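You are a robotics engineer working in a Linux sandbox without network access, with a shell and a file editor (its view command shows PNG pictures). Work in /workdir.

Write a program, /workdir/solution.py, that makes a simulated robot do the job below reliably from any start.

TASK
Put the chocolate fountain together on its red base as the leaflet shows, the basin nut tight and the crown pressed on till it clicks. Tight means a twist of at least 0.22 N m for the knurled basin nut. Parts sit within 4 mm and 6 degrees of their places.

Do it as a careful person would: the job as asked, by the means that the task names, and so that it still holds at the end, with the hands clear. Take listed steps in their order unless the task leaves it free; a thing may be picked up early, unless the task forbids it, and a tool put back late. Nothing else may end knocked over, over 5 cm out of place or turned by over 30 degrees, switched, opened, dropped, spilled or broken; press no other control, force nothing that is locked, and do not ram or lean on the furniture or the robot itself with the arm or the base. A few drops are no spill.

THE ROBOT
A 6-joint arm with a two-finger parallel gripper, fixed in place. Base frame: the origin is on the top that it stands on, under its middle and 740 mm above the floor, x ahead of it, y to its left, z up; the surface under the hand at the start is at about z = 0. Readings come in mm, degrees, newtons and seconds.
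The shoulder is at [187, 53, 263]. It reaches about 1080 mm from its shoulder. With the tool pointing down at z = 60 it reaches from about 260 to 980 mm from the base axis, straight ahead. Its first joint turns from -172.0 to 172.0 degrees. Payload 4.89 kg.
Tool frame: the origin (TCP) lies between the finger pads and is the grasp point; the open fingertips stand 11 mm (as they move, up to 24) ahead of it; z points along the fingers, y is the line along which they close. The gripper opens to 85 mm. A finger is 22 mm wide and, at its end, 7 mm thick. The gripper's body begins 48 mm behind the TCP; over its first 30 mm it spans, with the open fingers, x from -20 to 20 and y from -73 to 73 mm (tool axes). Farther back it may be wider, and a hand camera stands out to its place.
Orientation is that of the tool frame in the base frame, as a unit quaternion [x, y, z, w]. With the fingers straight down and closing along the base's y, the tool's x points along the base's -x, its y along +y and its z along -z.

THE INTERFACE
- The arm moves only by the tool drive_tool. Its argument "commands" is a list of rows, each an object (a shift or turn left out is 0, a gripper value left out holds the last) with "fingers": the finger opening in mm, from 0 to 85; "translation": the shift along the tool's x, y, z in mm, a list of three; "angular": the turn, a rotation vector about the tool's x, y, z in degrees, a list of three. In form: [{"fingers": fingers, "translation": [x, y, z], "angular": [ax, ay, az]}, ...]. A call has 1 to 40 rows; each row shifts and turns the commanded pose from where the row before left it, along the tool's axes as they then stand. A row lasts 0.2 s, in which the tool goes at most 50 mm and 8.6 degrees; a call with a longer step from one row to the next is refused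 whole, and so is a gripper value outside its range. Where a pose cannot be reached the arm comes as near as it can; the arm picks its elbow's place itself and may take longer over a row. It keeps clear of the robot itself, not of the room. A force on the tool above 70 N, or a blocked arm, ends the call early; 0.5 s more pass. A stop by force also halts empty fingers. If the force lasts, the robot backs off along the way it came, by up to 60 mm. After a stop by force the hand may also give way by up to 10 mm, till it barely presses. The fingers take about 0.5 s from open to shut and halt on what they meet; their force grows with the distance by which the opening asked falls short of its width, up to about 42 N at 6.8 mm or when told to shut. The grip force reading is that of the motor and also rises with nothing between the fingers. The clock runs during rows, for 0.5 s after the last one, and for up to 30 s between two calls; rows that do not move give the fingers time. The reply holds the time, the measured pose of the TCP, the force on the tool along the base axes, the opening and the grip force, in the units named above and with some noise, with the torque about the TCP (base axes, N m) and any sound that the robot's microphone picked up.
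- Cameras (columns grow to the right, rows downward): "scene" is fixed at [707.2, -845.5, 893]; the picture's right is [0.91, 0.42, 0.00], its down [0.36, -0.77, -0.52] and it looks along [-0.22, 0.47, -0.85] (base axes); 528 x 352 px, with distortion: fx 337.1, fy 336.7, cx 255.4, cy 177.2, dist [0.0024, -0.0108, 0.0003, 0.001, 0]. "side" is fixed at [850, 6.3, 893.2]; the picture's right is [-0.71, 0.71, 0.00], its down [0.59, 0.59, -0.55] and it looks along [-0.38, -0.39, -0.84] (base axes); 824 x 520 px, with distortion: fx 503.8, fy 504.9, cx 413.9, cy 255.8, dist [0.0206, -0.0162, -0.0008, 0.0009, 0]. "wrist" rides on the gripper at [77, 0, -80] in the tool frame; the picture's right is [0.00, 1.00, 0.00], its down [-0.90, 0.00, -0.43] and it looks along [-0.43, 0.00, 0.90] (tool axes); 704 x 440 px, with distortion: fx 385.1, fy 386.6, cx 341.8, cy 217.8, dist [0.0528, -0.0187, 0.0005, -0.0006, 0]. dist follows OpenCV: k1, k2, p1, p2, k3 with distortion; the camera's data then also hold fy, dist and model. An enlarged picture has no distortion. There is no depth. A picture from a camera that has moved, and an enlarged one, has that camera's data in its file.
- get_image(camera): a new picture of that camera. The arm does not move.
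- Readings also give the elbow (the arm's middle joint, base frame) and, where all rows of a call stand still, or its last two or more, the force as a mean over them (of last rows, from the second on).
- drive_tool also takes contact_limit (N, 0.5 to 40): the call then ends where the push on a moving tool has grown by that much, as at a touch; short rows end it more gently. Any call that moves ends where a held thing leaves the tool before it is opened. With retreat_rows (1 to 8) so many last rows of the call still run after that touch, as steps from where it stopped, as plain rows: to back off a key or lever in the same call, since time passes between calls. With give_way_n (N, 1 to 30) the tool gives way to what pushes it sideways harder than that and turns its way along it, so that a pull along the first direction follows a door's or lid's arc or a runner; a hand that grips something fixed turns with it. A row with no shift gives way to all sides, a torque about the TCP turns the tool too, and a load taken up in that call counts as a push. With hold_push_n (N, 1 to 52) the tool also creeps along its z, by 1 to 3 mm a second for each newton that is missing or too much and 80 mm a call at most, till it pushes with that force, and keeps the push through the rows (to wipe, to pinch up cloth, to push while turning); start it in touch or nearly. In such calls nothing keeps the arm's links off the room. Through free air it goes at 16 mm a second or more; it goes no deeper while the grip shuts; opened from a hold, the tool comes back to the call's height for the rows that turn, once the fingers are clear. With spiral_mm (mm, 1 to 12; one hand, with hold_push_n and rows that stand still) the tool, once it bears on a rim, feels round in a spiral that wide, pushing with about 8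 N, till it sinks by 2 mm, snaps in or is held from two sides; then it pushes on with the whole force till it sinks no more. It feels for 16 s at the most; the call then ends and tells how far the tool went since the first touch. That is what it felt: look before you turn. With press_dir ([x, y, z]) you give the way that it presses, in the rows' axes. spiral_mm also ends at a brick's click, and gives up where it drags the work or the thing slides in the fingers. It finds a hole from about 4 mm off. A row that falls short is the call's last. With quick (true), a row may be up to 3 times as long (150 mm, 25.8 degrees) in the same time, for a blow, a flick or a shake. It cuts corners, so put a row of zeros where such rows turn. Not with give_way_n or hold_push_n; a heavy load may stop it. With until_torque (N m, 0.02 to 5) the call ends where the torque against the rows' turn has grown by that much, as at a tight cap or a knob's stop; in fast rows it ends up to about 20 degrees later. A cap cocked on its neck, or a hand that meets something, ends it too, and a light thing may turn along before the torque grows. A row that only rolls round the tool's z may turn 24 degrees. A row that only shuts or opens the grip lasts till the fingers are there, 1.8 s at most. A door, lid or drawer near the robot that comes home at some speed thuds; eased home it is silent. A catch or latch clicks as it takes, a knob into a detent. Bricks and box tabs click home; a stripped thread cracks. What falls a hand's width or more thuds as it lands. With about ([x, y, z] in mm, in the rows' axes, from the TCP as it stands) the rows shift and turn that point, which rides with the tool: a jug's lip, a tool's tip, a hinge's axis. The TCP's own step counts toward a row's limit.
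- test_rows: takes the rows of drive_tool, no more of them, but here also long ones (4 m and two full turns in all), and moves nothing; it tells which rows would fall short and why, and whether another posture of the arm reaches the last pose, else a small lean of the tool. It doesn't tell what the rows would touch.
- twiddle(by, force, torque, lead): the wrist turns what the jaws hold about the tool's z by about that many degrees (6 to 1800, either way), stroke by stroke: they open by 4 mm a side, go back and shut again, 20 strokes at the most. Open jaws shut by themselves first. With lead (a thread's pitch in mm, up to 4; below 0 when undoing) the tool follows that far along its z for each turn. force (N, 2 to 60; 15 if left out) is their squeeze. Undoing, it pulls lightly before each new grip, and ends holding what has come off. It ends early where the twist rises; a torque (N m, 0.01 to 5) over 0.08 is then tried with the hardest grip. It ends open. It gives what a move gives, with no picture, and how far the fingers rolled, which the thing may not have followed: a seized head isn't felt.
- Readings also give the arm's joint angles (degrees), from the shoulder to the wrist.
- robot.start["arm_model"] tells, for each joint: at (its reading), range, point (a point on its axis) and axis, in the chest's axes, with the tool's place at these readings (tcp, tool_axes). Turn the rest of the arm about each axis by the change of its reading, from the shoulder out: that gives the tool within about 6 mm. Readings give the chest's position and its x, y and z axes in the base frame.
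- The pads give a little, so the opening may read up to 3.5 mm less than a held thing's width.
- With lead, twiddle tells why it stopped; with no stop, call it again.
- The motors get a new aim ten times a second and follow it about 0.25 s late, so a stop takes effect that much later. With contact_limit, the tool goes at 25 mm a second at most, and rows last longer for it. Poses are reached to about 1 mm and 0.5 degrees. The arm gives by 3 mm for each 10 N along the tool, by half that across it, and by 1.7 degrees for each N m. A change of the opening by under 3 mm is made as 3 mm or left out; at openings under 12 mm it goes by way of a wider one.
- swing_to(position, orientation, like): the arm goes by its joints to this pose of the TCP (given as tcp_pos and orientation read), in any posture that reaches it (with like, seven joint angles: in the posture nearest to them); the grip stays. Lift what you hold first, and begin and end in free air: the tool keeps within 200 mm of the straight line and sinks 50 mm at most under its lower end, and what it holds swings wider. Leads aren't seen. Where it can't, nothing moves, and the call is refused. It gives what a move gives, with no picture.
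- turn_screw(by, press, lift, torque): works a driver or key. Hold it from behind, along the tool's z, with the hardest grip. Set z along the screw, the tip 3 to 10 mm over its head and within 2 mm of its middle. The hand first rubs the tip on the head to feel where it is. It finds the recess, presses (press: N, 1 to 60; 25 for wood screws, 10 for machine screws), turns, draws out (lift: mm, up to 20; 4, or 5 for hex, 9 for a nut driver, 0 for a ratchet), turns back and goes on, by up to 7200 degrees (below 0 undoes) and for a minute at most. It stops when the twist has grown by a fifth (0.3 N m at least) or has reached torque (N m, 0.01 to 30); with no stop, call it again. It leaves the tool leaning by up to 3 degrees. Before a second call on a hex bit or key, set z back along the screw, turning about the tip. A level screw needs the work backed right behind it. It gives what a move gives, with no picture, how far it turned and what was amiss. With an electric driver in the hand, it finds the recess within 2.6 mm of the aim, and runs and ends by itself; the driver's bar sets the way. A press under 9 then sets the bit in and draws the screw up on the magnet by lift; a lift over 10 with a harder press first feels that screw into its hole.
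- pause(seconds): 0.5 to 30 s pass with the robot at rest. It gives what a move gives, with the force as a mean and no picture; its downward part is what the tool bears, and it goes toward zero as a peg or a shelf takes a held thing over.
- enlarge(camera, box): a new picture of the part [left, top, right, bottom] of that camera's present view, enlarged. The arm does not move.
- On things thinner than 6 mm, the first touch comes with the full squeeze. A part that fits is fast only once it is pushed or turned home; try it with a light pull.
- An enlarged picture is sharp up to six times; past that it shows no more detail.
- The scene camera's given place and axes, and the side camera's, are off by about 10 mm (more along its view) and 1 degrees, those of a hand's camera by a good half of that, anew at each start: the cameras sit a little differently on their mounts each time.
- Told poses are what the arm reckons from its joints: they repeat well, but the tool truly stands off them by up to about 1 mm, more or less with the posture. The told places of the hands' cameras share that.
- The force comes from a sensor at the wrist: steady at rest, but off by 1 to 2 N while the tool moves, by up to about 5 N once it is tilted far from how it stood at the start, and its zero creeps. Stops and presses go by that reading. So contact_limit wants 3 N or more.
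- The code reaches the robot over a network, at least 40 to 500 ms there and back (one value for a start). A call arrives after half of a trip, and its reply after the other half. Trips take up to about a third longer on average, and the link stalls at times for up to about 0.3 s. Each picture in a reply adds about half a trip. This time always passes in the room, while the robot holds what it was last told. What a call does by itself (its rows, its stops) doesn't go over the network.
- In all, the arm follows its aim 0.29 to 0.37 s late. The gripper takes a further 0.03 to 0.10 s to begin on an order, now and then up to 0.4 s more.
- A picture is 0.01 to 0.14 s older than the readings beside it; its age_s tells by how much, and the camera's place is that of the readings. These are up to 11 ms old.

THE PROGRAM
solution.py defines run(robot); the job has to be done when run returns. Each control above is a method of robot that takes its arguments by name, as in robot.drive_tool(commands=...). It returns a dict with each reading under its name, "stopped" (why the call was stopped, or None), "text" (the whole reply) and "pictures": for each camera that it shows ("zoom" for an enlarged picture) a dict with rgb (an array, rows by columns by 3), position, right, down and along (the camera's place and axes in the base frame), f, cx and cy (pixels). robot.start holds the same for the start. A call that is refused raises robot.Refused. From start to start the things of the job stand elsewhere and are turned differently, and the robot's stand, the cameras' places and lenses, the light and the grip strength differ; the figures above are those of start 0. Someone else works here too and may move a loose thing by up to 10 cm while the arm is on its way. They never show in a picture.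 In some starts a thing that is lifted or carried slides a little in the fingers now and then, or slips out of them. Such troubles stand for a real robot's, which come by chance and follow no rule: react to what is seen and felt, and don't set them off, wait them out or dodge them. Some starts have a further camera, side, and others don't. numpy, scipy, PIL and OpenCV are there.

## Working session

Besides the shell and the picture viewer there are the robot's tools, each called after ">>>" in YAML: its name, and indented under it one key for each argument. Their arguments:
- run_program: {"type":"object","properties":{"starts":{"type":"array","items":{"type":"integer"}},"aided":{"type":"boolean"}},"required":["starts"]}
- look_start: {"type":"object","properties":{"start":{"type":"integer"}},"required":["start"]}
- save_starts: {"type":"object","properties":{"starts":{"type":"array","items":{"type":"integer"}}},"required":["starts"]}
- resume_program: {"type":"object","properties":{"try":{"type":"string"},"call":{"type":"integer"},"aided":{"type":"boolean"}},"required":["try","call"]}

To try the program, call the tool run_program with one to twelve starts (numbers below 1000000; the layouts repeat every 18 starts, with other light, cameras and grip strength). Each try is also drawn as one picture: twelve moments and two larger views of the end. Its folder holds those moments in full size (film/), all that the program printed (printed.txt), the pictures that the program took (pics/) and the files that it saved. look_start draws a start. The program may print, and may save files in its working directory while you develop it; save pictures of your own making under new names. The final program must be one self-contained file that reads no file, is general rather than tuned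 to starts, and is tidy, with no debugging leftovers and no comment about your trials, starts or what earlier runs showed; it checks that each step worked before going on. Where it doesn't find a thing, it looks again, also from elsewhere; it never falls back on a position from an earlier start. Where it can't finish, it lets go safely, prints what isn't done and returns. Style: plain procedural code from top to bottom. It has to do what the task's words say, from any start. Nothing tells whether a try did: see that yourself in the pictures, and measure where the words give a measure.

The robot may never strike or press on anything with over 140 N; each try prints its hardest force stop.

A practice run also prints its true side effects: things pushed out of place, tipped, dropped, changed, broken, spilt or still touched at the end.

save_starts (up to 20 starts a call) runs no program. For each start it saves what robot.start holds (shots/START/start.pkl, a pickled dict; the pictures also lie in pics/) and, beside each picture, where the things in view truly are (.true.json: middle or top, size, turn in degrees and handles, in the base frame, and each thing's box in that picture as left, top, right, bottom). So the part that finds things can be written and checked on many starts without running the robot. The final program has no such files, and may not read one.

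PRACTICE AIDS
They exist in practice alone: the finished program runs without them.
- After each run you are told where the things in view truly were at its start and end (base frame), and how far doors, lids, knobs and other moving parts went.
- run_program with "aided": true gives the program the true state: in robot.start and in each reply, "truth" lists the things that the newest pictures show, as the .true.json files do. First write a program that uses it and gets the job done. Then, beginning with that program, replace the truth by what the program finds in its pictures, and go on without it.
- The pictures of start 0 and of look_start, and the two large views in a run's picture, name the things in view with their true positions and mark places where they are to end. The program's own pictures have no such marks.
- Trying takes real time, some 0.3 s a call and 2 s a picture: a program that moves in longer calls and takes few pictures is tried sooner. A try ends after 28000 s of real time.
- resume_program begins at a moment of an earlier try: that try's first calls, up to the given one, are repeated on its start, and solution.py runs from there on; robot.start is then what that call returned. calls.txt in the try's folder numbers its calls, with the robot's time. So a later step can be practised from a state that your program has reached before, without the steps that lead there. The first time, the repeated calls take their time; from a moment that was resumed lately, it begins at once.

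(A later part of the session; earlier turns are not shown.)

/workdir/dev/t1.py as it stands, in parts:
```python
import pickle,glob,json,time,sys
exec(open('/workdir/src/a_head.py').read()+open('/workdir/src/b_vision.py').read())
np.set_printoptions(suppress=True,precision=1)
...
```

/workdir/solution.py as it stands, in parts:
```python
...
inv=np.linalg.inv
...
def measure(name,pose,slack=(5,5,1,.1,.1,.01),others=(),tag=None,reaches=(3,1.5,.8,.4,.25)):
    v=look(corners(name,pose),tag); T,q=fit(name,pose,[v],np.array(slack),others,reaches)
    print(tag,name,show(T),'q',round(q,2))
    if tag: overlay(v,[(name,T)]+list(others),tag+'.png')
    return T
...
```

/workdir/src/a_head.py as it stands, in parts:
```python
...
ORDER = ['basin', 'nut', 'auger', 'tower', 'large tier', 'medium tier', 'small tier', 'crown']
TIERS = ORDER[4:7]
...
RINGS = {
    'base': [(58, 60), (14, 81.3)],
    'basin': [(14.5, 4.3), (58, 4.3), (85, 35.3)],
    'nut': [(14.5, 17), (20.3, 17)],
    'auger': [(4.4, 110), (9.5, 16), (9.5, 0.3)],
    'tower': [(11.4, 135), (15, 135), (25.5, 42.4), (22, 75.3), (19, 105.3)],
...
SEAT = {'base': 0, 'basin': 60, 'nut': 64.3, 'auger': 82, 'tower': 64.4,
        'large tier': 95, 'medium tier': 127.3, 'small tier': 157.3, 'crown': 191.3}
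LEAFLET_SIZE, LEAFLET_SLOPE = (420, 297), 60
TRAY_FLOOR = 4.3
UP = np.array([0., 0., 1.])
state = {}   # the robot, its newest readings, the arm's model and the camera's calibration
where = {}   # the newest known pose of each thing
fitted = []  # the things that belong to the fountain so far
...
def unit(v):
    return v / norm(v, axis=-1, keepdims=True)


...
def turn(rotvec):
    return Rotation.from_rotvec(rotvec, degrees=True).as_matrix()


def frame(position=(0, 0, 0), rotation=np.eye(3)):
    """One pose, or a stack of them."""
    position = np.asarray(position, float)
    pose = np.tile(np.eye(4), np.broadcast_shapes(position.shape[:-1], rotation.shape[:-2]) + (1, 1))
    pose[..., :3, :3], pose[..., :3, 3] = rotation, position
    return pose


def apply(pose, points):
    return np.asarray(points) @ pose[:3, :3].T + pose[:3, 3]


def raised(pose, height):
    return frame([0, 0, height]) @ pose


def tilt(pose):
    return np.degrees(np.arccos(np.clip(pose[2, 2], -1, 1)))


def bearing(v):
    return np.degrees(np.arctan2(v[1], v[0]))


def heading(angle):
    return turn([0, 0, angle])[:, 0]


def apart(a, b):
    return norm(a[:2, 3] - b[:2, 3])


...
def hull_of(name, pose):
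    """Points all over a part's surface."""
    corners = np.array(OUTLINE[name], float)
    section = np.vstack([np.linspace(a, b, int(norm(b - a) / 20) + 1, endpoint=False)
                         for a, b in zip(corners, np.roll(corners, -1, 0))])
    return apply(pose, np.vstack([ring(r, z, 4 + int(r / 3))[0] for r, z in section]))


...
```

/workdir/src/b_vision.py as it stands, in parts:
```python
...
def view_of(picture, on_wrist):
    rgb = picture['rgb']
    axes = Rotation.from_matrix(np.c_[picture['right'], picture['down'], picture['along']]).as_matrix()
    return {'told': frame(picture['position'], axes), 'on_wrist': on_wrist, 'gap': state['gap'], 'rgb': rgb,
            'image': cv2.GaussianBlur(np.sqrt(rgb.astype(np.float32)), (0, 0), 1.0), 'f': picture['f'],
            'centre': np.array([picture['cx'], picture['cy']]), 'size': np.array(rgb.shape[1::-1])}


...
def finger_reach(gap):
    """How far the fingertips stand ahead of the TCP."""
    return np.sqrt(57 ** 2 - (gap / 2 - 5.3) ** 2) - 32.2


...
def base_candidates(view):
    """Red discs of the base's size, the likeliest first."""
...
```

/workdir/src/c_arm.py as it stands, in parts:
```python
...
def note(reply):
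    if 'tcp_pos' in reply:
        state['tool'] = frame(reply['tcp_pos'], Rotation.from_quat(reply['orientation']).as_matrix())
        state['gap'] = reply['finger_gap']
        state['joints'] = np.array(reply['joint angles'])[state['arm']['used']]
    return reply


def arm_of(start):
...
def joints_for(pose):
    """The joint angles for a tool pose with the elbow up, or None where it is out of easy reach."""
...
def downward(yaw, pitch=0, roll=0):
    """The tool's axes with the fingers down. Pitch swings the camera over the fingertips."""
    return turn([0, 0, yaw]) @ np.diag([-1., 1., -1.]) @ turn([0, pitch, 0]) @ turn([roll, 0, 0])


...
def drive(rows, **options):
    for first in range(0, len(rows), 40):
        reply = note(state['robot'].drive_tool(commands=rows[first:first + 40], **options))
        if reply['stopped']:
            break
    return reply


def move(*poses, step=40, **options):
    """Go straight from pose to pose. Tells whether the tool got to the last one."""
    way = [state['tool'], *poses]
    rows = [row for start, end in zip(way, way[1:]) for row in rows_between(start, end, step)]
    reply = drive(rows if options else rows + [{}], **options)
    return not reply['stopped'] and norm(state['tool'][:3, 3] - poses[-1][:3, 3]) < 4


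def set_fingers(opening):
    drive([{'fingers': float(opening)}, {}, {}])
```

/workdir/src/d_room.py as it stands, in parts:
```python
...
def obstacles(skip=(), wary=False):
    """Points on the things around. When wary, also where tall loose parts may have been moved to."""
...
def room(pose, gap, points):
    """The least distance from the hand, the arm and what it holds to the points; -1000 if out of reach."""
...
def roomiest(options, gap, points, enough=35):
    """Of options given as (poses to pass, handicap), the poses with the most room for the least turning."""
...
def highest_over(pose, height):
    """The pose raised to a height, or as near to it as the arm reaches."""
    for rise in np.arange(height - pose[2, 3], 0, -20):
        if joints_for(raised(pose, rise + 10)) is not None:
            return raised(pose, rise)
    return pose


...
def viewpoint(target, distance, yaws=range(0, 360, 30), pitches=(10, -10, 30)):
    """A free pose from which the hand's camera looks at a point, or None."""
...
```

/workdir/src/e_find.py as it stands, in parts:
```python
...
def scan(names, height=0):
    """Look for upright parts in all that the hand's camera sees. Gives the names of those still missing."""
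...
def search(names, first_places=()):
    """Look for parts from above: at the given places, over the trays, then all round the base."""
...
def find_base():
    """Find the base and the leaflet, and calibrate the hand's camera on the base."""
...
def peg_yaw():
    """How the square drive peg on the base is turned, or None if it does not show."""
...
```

```bash
cd /workdir; cat > src/f_job.py <<'E'
# ---------------------------------------------------------------- handling the parts

def opening_for(name):
    return GRIP[name][0] + (12 if name == 'basin' else 17)


def grasps_of(name):
    """Tool poses in a part's frame from which it can be gripped, each with a handicap."""
    width, lowest, leans = GRIP[name]
    for lean in leans:
        sine, cosine = np.sin(np.radians(lean)), np.cos(np.radians(lean))
        for yaw in range(0, 360, 15):
            if name == 'basin':
                rim = 83.5 * np.sign(lean) * heading(yaw + 90) + 35 * UP
                yield frame(rim, downward(yaw, 0, lean)) @ frame([0, 0, -6]), 0
            else:
                height = lowest + finger_reach(width) * cosine + 11 * sine
                yield frame(12 * sine * heading(yaw) + height * UP, downward(yaw, lean)), lean / 2


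def backed_off(name, tool):
    """The tool drawn back so far that its open fingers are clear of the part."""
    return tool @ frame([0, 0, -50]) if name == 'basin' else raised(tool, 55)


def levelled(pose):
    """The pose set exactly upright if it is nearly so."""
    return frame(pose[:3, 3], turn([0, 0, bearing(pose[:3, 0])])) if tilt(pose) < 2.5 else pose


def still_held():
    """Measure how the part sits in the fingers now. Tells whether it is still there."""
    name = state['held']
    if state['gap'] > GRIP[name][0] / 2:
        seen = measure(name, state['tool'] @ state['grip'], [2, 2, 2, 2, 2, 6])
        if seen is None:
            slides = np.random.default_rng(1).uniform(-1, 1, (20000, 6)) * [10, 0, 14, 0, 25, 0]
            guesses = state['tool'] @ frame(slides[:, :3], turn(slides[:, 3:])) @ state['grip']
            seen = measure(name, state['tool'] @ state['grip'], [3, 3, 3, 3, 3, 20], guesses)
        if seen is not None:
            state['grip'] = inv(state['tool']) @ seen
        return True
    where[name], state['held'] = state['tool'] @ state['grip'], None
    return False


def take(name):
    """Grip a part where it was last seen and lift it. Tells whether it is in the hand."""
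    part, opening = levelled(where[name]), opening_for(name)
    options = [([backed_off(name, part @ grasp), part @ grasp], handicap) for grasp, handicap in grasps_of(name)]
    poses = roomiest(options, opening, np.vstack([obstacles([name]), *state['snags']]))
    if poses is None:
        return False
    grasp = inv(part) @ poses[1]
    set_fingers(opening)
    seen = measure(name, part, [8, 8, 4, 2, 2, 20]) if travel(poses[0]) else None
    for _ in range(3):
        if seen is None:
            break
        where[name] = part = frame(seen[:3, 3], part[:3, :3])
        if norm((part @ grasp - state['tool'])[:3, 3]) < 1.2:
            state['held'], state['grip'], state['source'] = name, inv(state['tool']) @ seen, part
            set_fingers(0)
            move(raised(state['tool'], 35), step=8)
            return still_held()
        if norm((part @ grasp - state['tool'])[:3, 3]) > 15:
            move(backed_off(name, part @ grasp))
        if not move(part @ grasp, step=5, contact_limit=7):
            tips = np.array([[0, 1, 0], [0, -1, 0]]) * (opening / 2 + 4) + [0, 0, finger_reach(opening)]
            state['snags'].append(apply(state['tool'], tips))
            break
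        seen = measure(name, seen, [4, 4, 4, 2, 2, 10])
    move(backed_off(name, state['tool']), step=15)
    return False


def let_go():
    name = state['held']
    where[name], state['held'] = state['tool'] @ state['grip'], None
    set_fingers(opening_for(name))
    move(backed_off(name, state['tool']), step=15)


def fountain_top():
    return max(hull_of(name, where[name])[:, 2].max() for name in fitted)


def on_axis(height, yaw=0):
    """An upright pose on the fountain's axis."""
    return raised(where['base'], height) @ frame(rotation=turn([0, 0, yaw]))


def follow_fountain():
    """Measure the fountain's axis on its uppermost guiding part. Tells whether it was there."""
    guide = [name for name in fitted if name in ('base', 'basin', 'nut', 'tower')][-1]
    seen = measure(guide, where[guide], [6, 6, 1.5, 0.2, 0.2, 0])
    if seen is None:
        return False
    top = [0, 0, RINGS[guide][0][1]]
    place_fountain(apply(seen, top))
    yaw = peg_yaw() if state['held'] == 'auger' else bearing(where['base'][:3, 0])
    if yaw is not None:
        where['base'][:3, :3] = turn([0, 0, yaw])
    return yaw is not None


def place_fountain(point):
    for name in fitted:
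        where[name] = frame([point[0], point[1], SEAT[name]], where['base'][:3, :3])


def find_fountain_again():
    """Look for the fountain from above, after it has been moved."""
    pose = viewpoint(apply(where['base'], [0, 0, 60]), 400)
    if pose is not None and travel(pose):
        if 'basin' not in fitted:
            for base, _ in base_candidates(look())[:1]:
                place_fountain(base[:3, 3])
        elif not scan(['basin'], SEAT['basin']):
            place_fountain(where['basin'][:3, 3])


def line_up(name):
    """Bring the held part just over the fountain's axis. Tells whether it is there."""
    for _ in range(4):
        top, options = fountain_top(), []
        for yaw in range(0, 360, 90 if name == 'auger' else 15):
            hover, seat = (on_axis(z, yaw) @ inv(state['grip']) for z in (top + 5, SEAT[name]))
            aside = unit((on_axis(0) - hover @ state['mount'])[:3, 3] * [1, 1, 0]) * (0 if name in TIERS else 30)
            options.append(([frame(aside + 20 * UP) @ hover, hover, seat], 0))
        state['held'] = None
        poses = roomiest(options, state['gap'], obstacles([name, *fitted]))
        state['held'], planned = name, where['base'].copy()
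        if poses is None:
            return False
        yaw = bearing((inv(planned) @ poses[1] @ state['grip'])[:3, 0])
        arrived = travel(poses[0])
        if not still_held():
            return False
        if not (arrived and follow_fountain()):
            find_fountain_again()
            continue
        yaw += 90 * round((bearing(planned[:3, 0]) - bearing(where['base'][:3, 0])) / 90)
        for _ in range(4):
            hover = on_axis(top + 5, yaw) @ inv(state['grip'])
            if joints_for(hover) is None or not move(hover, step=8):
                break
            if not still_held():
                return False
            miss = inv(on_axis(top + 5, yaw)) @ state['tool'] @ state['grip']
            if norm(miss[:2, 3]) < 0.7 and tilt(miss) < 1 and abs(bearing(miss[:3, 0])) < 2:
                return True
    return False


def above_rest(name):
    return (state['tool'] @ state['grip'])[2, 3] - REST.get(name, SEAT[name])


def press(newtons, **options):
    return drive([{}] * 5, hold_push_n=newtons, press_dir=(-UP @ state['tool'][:3, :3]).tolist(), **options)


def slide_on(name):
    """Lower the held part, giving way sideways, and feel for the way if it catches. Tells whether it rests."""
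    for attempt in range(5):
        if attempt == 3:
            press(6, spiral_mm=2)
        move(raised(state['tool'], -above_rest(name) - 3), step=2.5, contact_limit=7, give_way_n=1.5)
        if (above_rest(name) < 1.2 or attempt > 0) and not still_held():
            return False
        if above_rest(name) < 1.2:
            return True
    move(raised(state['tool'], fountain_top() + 10 - (state['tool'] @ state['grip'])[2, 3]), step=5)
    return False


def on_fountain(name):
    """Where a part is that sits anywhere on the fountain's axis, or None."""
    heights = np.arange(SEAT[name] - 1, max(fountain_top(), SEAT[name] + 2), 0.5)
    spins = range(0, 360, 15) if name == 'auger' else [0]
    guesses = np.array([on_axis(z, spin) for z in heights for spin in spins])
    near = where[name] if apart(where[name], where['base']) < 5 else on_axis(SEAT[name])
    return measure(name, near, [2, 2, 2, 3, 3, 10], guesses)


def is_home(name):
    seen = on_fountain(name)
    if seen is not None:
        where[name] = seen
    return seen is not None and abs(seen[2, 3] - SEAT[name]) < 2 and tilt(seen) < 3 and apart(seen, where['base']) < 3


def screw_nut():
    """Run the nut down its thread and tighten it. Tells whether it took the twist."""
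    for _ in range(7):
        nut = on_fountain('nut')
        if nut is None:
            return False
        place_fountain(nut[:3, 3])
        where['nut'] = on_axis(nut[2, 3])
        move(frame(nut[:3, 3] + 26 * UP, downward(bearing(nut[:3, 3]) + 30)), step=8)
        reply = note(state['robot'].twiddle(by=720, force=20, torque=NUT_TORQUE, lead=2))
        where['nut'] = on_axis(max(SEAT['nut'], nut[2, 3] - reply['fingers rolled'] / 180))
        if 'torque asked' in (reply['stopped'] or ''):
            move(raised(state['tool'], 55), step=15)
            return True
    return False


def snap_crown():
    """Press the held crown on till it clicks."""
    for newtons in (12, 18):
        if 'snap' not in state['heard']:
            press(newtons)
    return 'snap' in state['heard']


def fit_part(name):
    """Fetch a part and put it on the fountain, trying again where a step fails."""
    for _ in range(8):
        if state['held'] or take(name):
            state['heard'] = ''
            if not (line_up(name) and slide_on(name)) and state['held']:
                continue
        if state['held']:
            fast = name != 'crown' or snap_crown()
            let_go()
            if name == 'nut':
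                fast = screw_nut()
            if is_home(name) and fast:
                return True
        else:
            set_fingers(85)
            if search([name], [where[name][:3, 3]]):
                return False
    return False


def clear_away():
    """Set down what is still held, and take the hand away from everything."""
    if state['held']:
        back = frame(state['source'][:3, 3], levelled(state['tool'] @ state['grip'])[:3, :3]) @ inv(state['grip'])
        if joints_for(raised(back, 30)) is not None:
            travel(raised(back, 30))
        move(raised(state['tool'], -(state['tool'] @ state['grip'])[2, 3]), step=3, contact_limit=6)
        let_go()
    move(highest_over(state['tool'], 360))


def assemble():
    move(highest_over(state['tool'], 350))
    if not find_base():
        return
    fitted.append('base')
    search(['tower', 'basin', *TIERS, 'auger', 'crown', 'nut'])
    for name in ORDER:
        if name not in where and search([name]) or not fit_part(name):
            return
        fitted.append(name)
        place_fountain(where['base'][:3, 3])
        state['snags'].clear()


def run(robot):
    where.clear()
    fitted.clear()
    state.update(robot=robot, arm=arm_of(robot.start), correction=np.eye(4), held=None, heard='', snags=[])
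    note(robot.pause(seconds=0.5))
    state['wide'] = view_of(robot.enlarge(camera='wrist', box=[0, 0, *robot.start['pictures']['wrist']['rgb'].shape[1::-1]])['pictures']['zoom'], True)
    state['mount'] = inv(state['tool']) @ state['wide']['told']
    try:
        assemble()
    except robot.Refused as refusal:
        print('A move was refused:', refusal)
    clear_away()
    undone = [name for name in ORDER if name not in fitted]
    print('Not done: ' + ', '.join(undone) if undone else 'The fountain is assembled.')
E
python3 - <<'E'
s=open('/workdir/src/a_head.py').read()
s=s.replace('''LEAFLET_SIZE, LEAFLET''','''# Where the nut and the crown rest before they are made fast.
REST = {'nut': 77.5, 'crown': 192.3}
# Width between the pads, height of the fingers' lowest corner over the part's foot, and leans of the tool.
GRIP = {'basin': (4, None, (37, -37)), 'nut': (42, 4, (0,)), 'auger': (20.5, 79, (0,)), 'tower': (31.7, 109.5, (0,)),
        'large tier': (51, 17.6, (35,)), 'medium tier': (45, 17.6, (35,)), 'small tier': (39, 17.6, (35,)),
        'crown': (50.4, 7, (0, 25))}
NUT_TORQUE = 0.32
LEAFLET_SIZE, LEAFLET''')
open('/workdir/src/a_head.py','w').write(s)
s=open('/workdir/src/c_arm.py').read()
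s=s.replace('''[state['arm']['used']]
    return reply''','''[state['arm']['used']]
    state['heard'] += str(reply.get('heard') or '')
    return reply''')
open('/workdir/src/c_arm.py','w').write(s)
E
cat > dev/hooks.py <<'E'


# ======== development hooks ========
import pickle, time, sys, traceback
np.set_printoptions(suppress=True, precision=1, linewidth=200)
DEV = {'n': 0, 't': 0, 'truth': {}, 'depth': 0, 'calls': 0}
def _show(T): return f'{np.round(T[:3,3],1)} ax {np.round(np.degrees(T[:2,2]),1)} yaw {bearing(T[:3,0]):.0f}'
def _log(*a): print(f"{DEV['t']:6.1f}" + ' ' * DEV['depth'], *a)
_KNOWN = ('arm_model','mean force','stopped','text','time_s','tcp_pos','orientation','contact_force','ft_torque','finger_gap','finger_force','joint angles','elbow','chest position','chest axes','truth','pictures',"joints allow a turn about the tool's z of")
_note = note
def note(r):
    _note(r); DEV['t'] = r.get('time_s', DEV['t'])
    if 'tcp_pos' in r: DEV['r'] = r
    ex = {k: v for k, v in r.items() if k not in _KNOWN and not k.startswith('stopped in')}
    if ex or r.get('stopped'): _log('>>', (r.get('stopped') or '')[:110], ex, r.get('tcp_pos'), 'F', r.get('contact_force'), 'gap', r.get('finger_gap'))
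    for t in r.get('truth', []): DEV['truth'][t['name']] = dict(t, when=DEV['t'])
    return r
def _truth(name):
    ts = [t for k, t in DEV['truth'].items() if name.split()[0] in k and 'tray' not in k and (name != 'basin' or 'nut' not in k)]
    return f"| true {ts[0]['centre'][:2]} z {ts[0]['foot_top_z']} tilt {ts[0]['tilt']} yaw {ts[0]['yaw']}" + ('' if ts[0]['when'] == DEV['t'] else ' (old)') if ts else ''
_look = look
def look(points=None):
    v = _look(points); DEV['n'] += 1; v['n'] = DEV['n']; v['close'] = points is not None
    pickle.dump(dict({k: x for k, x in v.items() if k not in ('image', 'rgb')}, jpg=cv2.imencode('.jpg', v['rgb'][:, :, ::-1], [1, 96])[1], correction=state['correction'], mount=state['mount'], where=dict(where), held=state['held'], grip=state.get('grip')), open(f'v{DEV["n"]:03d}.pkl', 'wb'))
    return v
_refine = refine
def refine(view, name, pose, spread, others=(), guesses=None):
    T, q = _refine(view, name, pose, spread, others, guesses)
    if view.get('close'):
        _log(f"v{view['n']} {name} q {q:.2f} {_show(T)} d {np.round(T[:3,3]-pose[:3,3],1)}", _truth(name))
        pickle.dump(dict(name=name, pose=pose, spread=spread, others=others, found=T, q=q, guesses=None if guesses is None else guesses.astype(np.float32)[:3000]), open(f'm{view["n"]:03d}.pkl', 'wb'))
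    return T, q
def _traced(fn):
    def w(*a, **k):
        _log(fn.__name__, *[x for x in a if isinstance(x, (str, int, float)) or isinstance(x, list) and all(isinstance(y, str) for y in x)]); DEV['depth'] += 1; t = time.time()
        try: r = fn(*a, **k)
        finally: DEV['depth'] -= 1
        _log('=', fn.__name__, r if isinstance(r, (bool, np.bool_, list, float, int)) or r is None else '')
        return r
    return w
for _n in ('find_base', 'search', 'take', 'line_up', 'slide_on', 'is_home', 'screw_nut', 'snap_crown', 'fit_part', 'find_fountain_again', 'peg_yaw', 'clear_away'):
    globals()[_n] = _traced(globals()[_n])
_calibrate = calibrate
def calibrate(pose, views):
    b, q = _calibrate(pose, views); c = state['correction']
    _log('cal', np.round(c[:3, 3], 2), np.round(Rotation.from_matrix(c[:3, :3]).as_rotvec(degrees=True), 2), 'q', round(q, 2), _show(b), 'mount', state['mount'][:3, 3], 'leaflet', _show(where['leaflet']), _truth('base'))
    return b, q
_travel = travel
def travel(goal):
    r = _travel(goal); _log('travel', r, np.round(goal[:3, 3]), 'room', round(room(goal, state['gap'], obstacles([state['held']]))), 'j', np.round(state['joints']), 'gap', state['gap'])
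    return r
E
cat > dev/build.sh <<'E'
#!/bin/bash
# build.sh [final | extra files...]
cd /workdir
if [ "$1" = final ]; then cat src/[a-z]_*.py > solution.py; else cat src/[a-z]_*.py dev/hooks.py "$@" > solution.py; fi
python3 -c "import ast;ast.parse(open('solution.py').read())" && wc -l solution.py
E
chmod +x dev/build.sh; dev/build.sh; python3 -m pyflakes solution.py 2>&1 | head
```

```text
1035 solution.py
python3.13: No module named pyflakes
```

>>> run_program:
  starts: [0]
  aided: true

```text
start 0: the program ran to its end; ended at 9 s after 8 calls; force stops 0; side effects: none; picture: runs/012_start0/film.png
truly, at the start (base frame, mm): fountain base middle [423.0, -399.0, 48.0], turned 68.0 degrees; fountain basin middle [518.0, -663.0, 22.0], turned 86.0 degrees; fountain auger middle [381.0, -648.0, 59.0], turned 86.0 degrees; fountain tower middle [381.0, -734.0, 72.0], turned 86.0 degrees; large fountain tier middle [398.0, -67.0, 19.0], turned 91.0 degrees; medium fountain tier middle [530.0, -184.0, 19.0], turned 91.0 degrees; small fountain tier middle [516.0, -27.0, 19.0], turned -79.0 degrees; knurled basin nut middle [394.0, -569.0, 13.0], turned 86.0 degrees; fountain crown middle [413.0, -205.0, 15.0], turned -68.0 degrees; chocolate fountain leaflet middle [156.0, -430.0, 133.0], turned 79.0 degrees; tier draining tray middle [459.0, -121.0, 6.0], turned 91.0 degrees; basin draining tray middle [478.0, -660.0, 7.0], turned 86.0 degrees
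truly, at the end (base frame, mm): fountain base middle [423.0, -399.0, 48.0], turned 68.0 degrees; fountain basin middle [518.0, -663.0, 22.0], turned 86.0 degrees; fountain auger middle [381.0, -648.0, 59.0], turned 86.0 degrees; fountain tower middle [381.0, -734.0, 72.0], turned 86.0 degrees; large fountain tier middle [398.0, -67.0, 19.0], turned 91.0 degrees; medium fountain tier middle [530.0, -184.0, 19.0], turned 91.0 degrees; small fountain tier middle [516.0, -27.0, 19.0], turned -79.0 degrees; knurled basin nut middle [394.0, -569.0, 13.0], turned 86.0 degrees; fountain crown middle [413.0, -205.0, 15.0], turned -68.0 degrees; chocolate fountain leaflet middle [156.0, -430.0, 133.0], turned 79.0 degrees
   3.3 find_base
   7.3  travel True [ 379. -400.  312.] room 212 j [-62.   7. 102. 104.  99. -62.] gap 85.3
A move was refused: 442.0 is not a number from 0 to 440
   7.3 clear_away
   9.2 = clear_away None
Not done: basin, nut, auger, tower, large tier, medium tier, small tier, crown
```

```bash
cd /workdir; python3 - <<'E'
s=open('/workdir/src/f_job.py').read()
i=s.index("    state['wide'] = "); j=s.index("\n",i)
s=s[:i]+"    state['wide'] = view_of(robot.get_image(camera='wrist')['pictures']['wrist'], True)"+s[j:]
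open('/workdir/src/f_job.py','w').write(s)
E
dev/build.sh; cat runs/012_start0/calls.txt | cut -c1-200; ls runs/012_start0/pics; cat runs/012_start0/pics/*zoom.json | head -c 1500
```

```text
1035 solution.py
1 1.2 s pause
2 1.6 s enlarge
3 3.3 s drive_tool
4 3.7 s enlarge
5 4.2 s enlarge
6 7.3 s drive_tool
7 9.2 s drive_tool
000_scene.json
000_scene.png
000_side.json
000_side.png
000_wrist.json
000_wrist.png
002_zoom.json
002_zoom.png
004_zoom.json
004_zoom.png
005_zoom.json
005_zoom.png
{"position": [271.4, -346.2, 360.1], "right": [0.0007, 1.0, -0.0026], "down": [0.9032, 0.0005, 0.4293], "along": [0.4293, -0.0026, -0.9032], "f": 393.8, "cx": 343.4, "cy": 218.7, "age_s": 0.09}{"position": [707.2, -845.5, 893.0], "right": [0.906, 0.4233, 0.0], "down": [0.3609, -0.7724, -0.5226], "along": [-0.2212, 0.4735, -0.8526], "f": 334.7, "cx": 255.9, "cy": 178.3, "age_s": 0.091}{"position": [850.0, 6.3, 893.2], "right": [-0.709, 0.7052, 0.0], "down": [0.5913, 0.5944, -0.545], "along": [-0.3843, -0.3864, -0.8384], "f": 504.0, "cx": 414.9, "cy": 253.9, "age_s": 0.086}
```

>>> run_program:
  starts: [0]
  aided: true

```text
start 0: the program ran to its end; ended at 600 s after 249 calls; force stops 0; side effects: none; picture: runs/013_start0/film.png
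truly, at the start (base frame, mm): fountain base middle [423.0, -399.0, 48.0], turned 68.0 degrees; fountain basin middle [518.0, -663.0, 22.0], turned 86.0 degrees; fountain auger middle [381.0, -648.0, 59.0], turned 86.0 degrees; fountain tower middle [381.0, -734.0, 72.0], turned 86.0 degrees; large fountain tier middle [398.0, -67.0, 19.0], turned 91.0 degrees; medium fountain tier middle [530.0, -184.0, 19.0], turned 91.0 degrees; small fountain tier middle [516.0, -27.0, 19.0], turned -79.0 degrees; knurled basin nut middle [394.0, -569.0, 13.0], turned 86.0 degrees; fountain crown middle [413.0, -205.0, 15.0], turned -68.0 degrees; chocolate fountain leaflet middle [156.0, -430.0, 133.0], turned 79.0 degrees; tier draining tray middle [459.0, -121.0, 6.0], turned 91.0 degrees; basin draining tray middle [478.0, -660.0, 7.0], turned 86.0 degrees
truly, at the end (base frame, mm): fountain base middle [422.0, -396.0, 48.0], turned 68.0 degrees; fountain basin middle [421.0, -397.0, 78.0], turned 75.0 degrees; fountain auger middle [422.0, -396.0, 137.0], turned 67.0 degrees; fountain tower middle [421.0, -395.0, 132.0], turned 149.0 degrees; large fountain tier middle [421.0, -395.0, 109.0], turned 30.0 degrees; medium fountain tier middle [421.0, -395.0, 142.0], turned 59.0 degrees; small fountain tier middle [516.0, -27.0, 19.0], turned -79.0 degrees; knurled basin nut middle [422.0, -396.0, 72.0], turned 80.0 degrees; fountain crown middle [413.0, -205.0, 15.0], turned -68.0 degrees; tier draining tray middle [459.0, -121.0, 6.0], turned 91.0 degrees
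 yaw 0 d [1.1 0.1 2.4] | true [421.0, -395.0] z [127.0, 157.0] tilt 0 yaw 59.0
 567.3   >>  {'4.26 times; it has an f, cx and cy of its own': ''} None F None gap None
 567.3   v109 medium tier q 0.27 [ 410.3 -197.2   -2.7] ax [ 0.2 -0.1] yaw -0 d [-0.7 -0.6 -2.3] | true [421.0, -395.0] z [127.0, 157.0] tilt 0 yaw 59.0
 572.8   travel True [ 206. -266.  312.] room 48 j [-95. -29. 130.  95.  82.  54.] gap 85.3
 572.8   >>  {'1.02 times; it has an f, cx and cy of its own': ''} None F None gap None
 572.8   >>  {'4.86 times; it has an f, cx and cy of its own': ''} None F None gap None
 572.8   v111 medium tier q 0.17 [   5.5 -458.4    3.9] ax [-0.4  0.5] yaw 0 d [ 2.4  1.8 -0.2] | true [421.0, -395.0] z [127.0, 157.0] tilt 0 yaw 59.0
 577.6   travel True [ 190. -461.  312.] room 52 j [-93.   2. 106.  99.  85.  27.] gap 85.3
 577.6   >>  {'1.02 times; it has an f, cx and cy of its own': ''} None F None gap None
 577.6   >>  {'4.08 times; it has an f, cx and cy of its own': ''} None F None gap None
 577.6   v113 medium tier q 0.17 [ -34.1 -432.2    7.1] ax [-0.2  0.5] yaw 0 d [2.1 2.8 5. ] | true [421.0, -395.0] z [127.0, 157.0] tilt 0 yaw 59.0
 577.6   >>  {'4.09 times; it has an f, cx and cy of its own': ''} None F None gap None
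 577.6   v114 medium tier q 0.15 [ -41.4 -437.7    6.7] ax [ 0.6 -0.2] yaw -0 d [ 1.6 -0.3  2. ] | true [421.0, -395.0] z [127.0, 157.0] tilt 0 yaw 59.0
 583.1   travel True [ 317. -604.  312.] room 166 j [-79.  28.  73.  90.  88.  10.] gap 85.3
 583.1   >>  {'1.02 times; it has an f, cx and cy of its own': ''} None F None gap None
 587.4   travel True [ 506. -609.  312.] room 174 j [-64.  44.  46.  80.  91.  -4.] gap 85.3
 587.4   >>  {'1.02 times; it has an f, cx and cy of its own': ''} None F None gap None
 591.8   travel True [ 637. -474.  312.] room 214 j [-49.  42.  49.  82.  94. -18.] gap 85.3
 591.8   >>  {'1.02 times; it has an f, cx and cy of its own': ''} None F None gap None
 596.1   travel True [ 635. -260.  312.] room 215 j [-36.  25.  77.  92.  91.  -6.] gap 85.3
 596.1   >>  {'1.02 times; it has an f, cx and cy of its own': ''} None F None gap None
 596.1   >>  {'3.87 times; it has an f, cx and cy of its own': ''} None F None gap None
 596.1   v119 medium tier q 0.14 [ 499.1 -484.7    3.2] ax [-0.2 -0.4] yaw 0 d [2.6 4.3 0.7] | true [421.0, -395.0] z [127.0, 157.0] tilt 0 yaw 59.0
 596.1  = search ['medium tier']
 596.1 = fit_part False
 596.1 clear_away
 599.4 = clear_away None
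Not done: medium tier, small tier, crown
```

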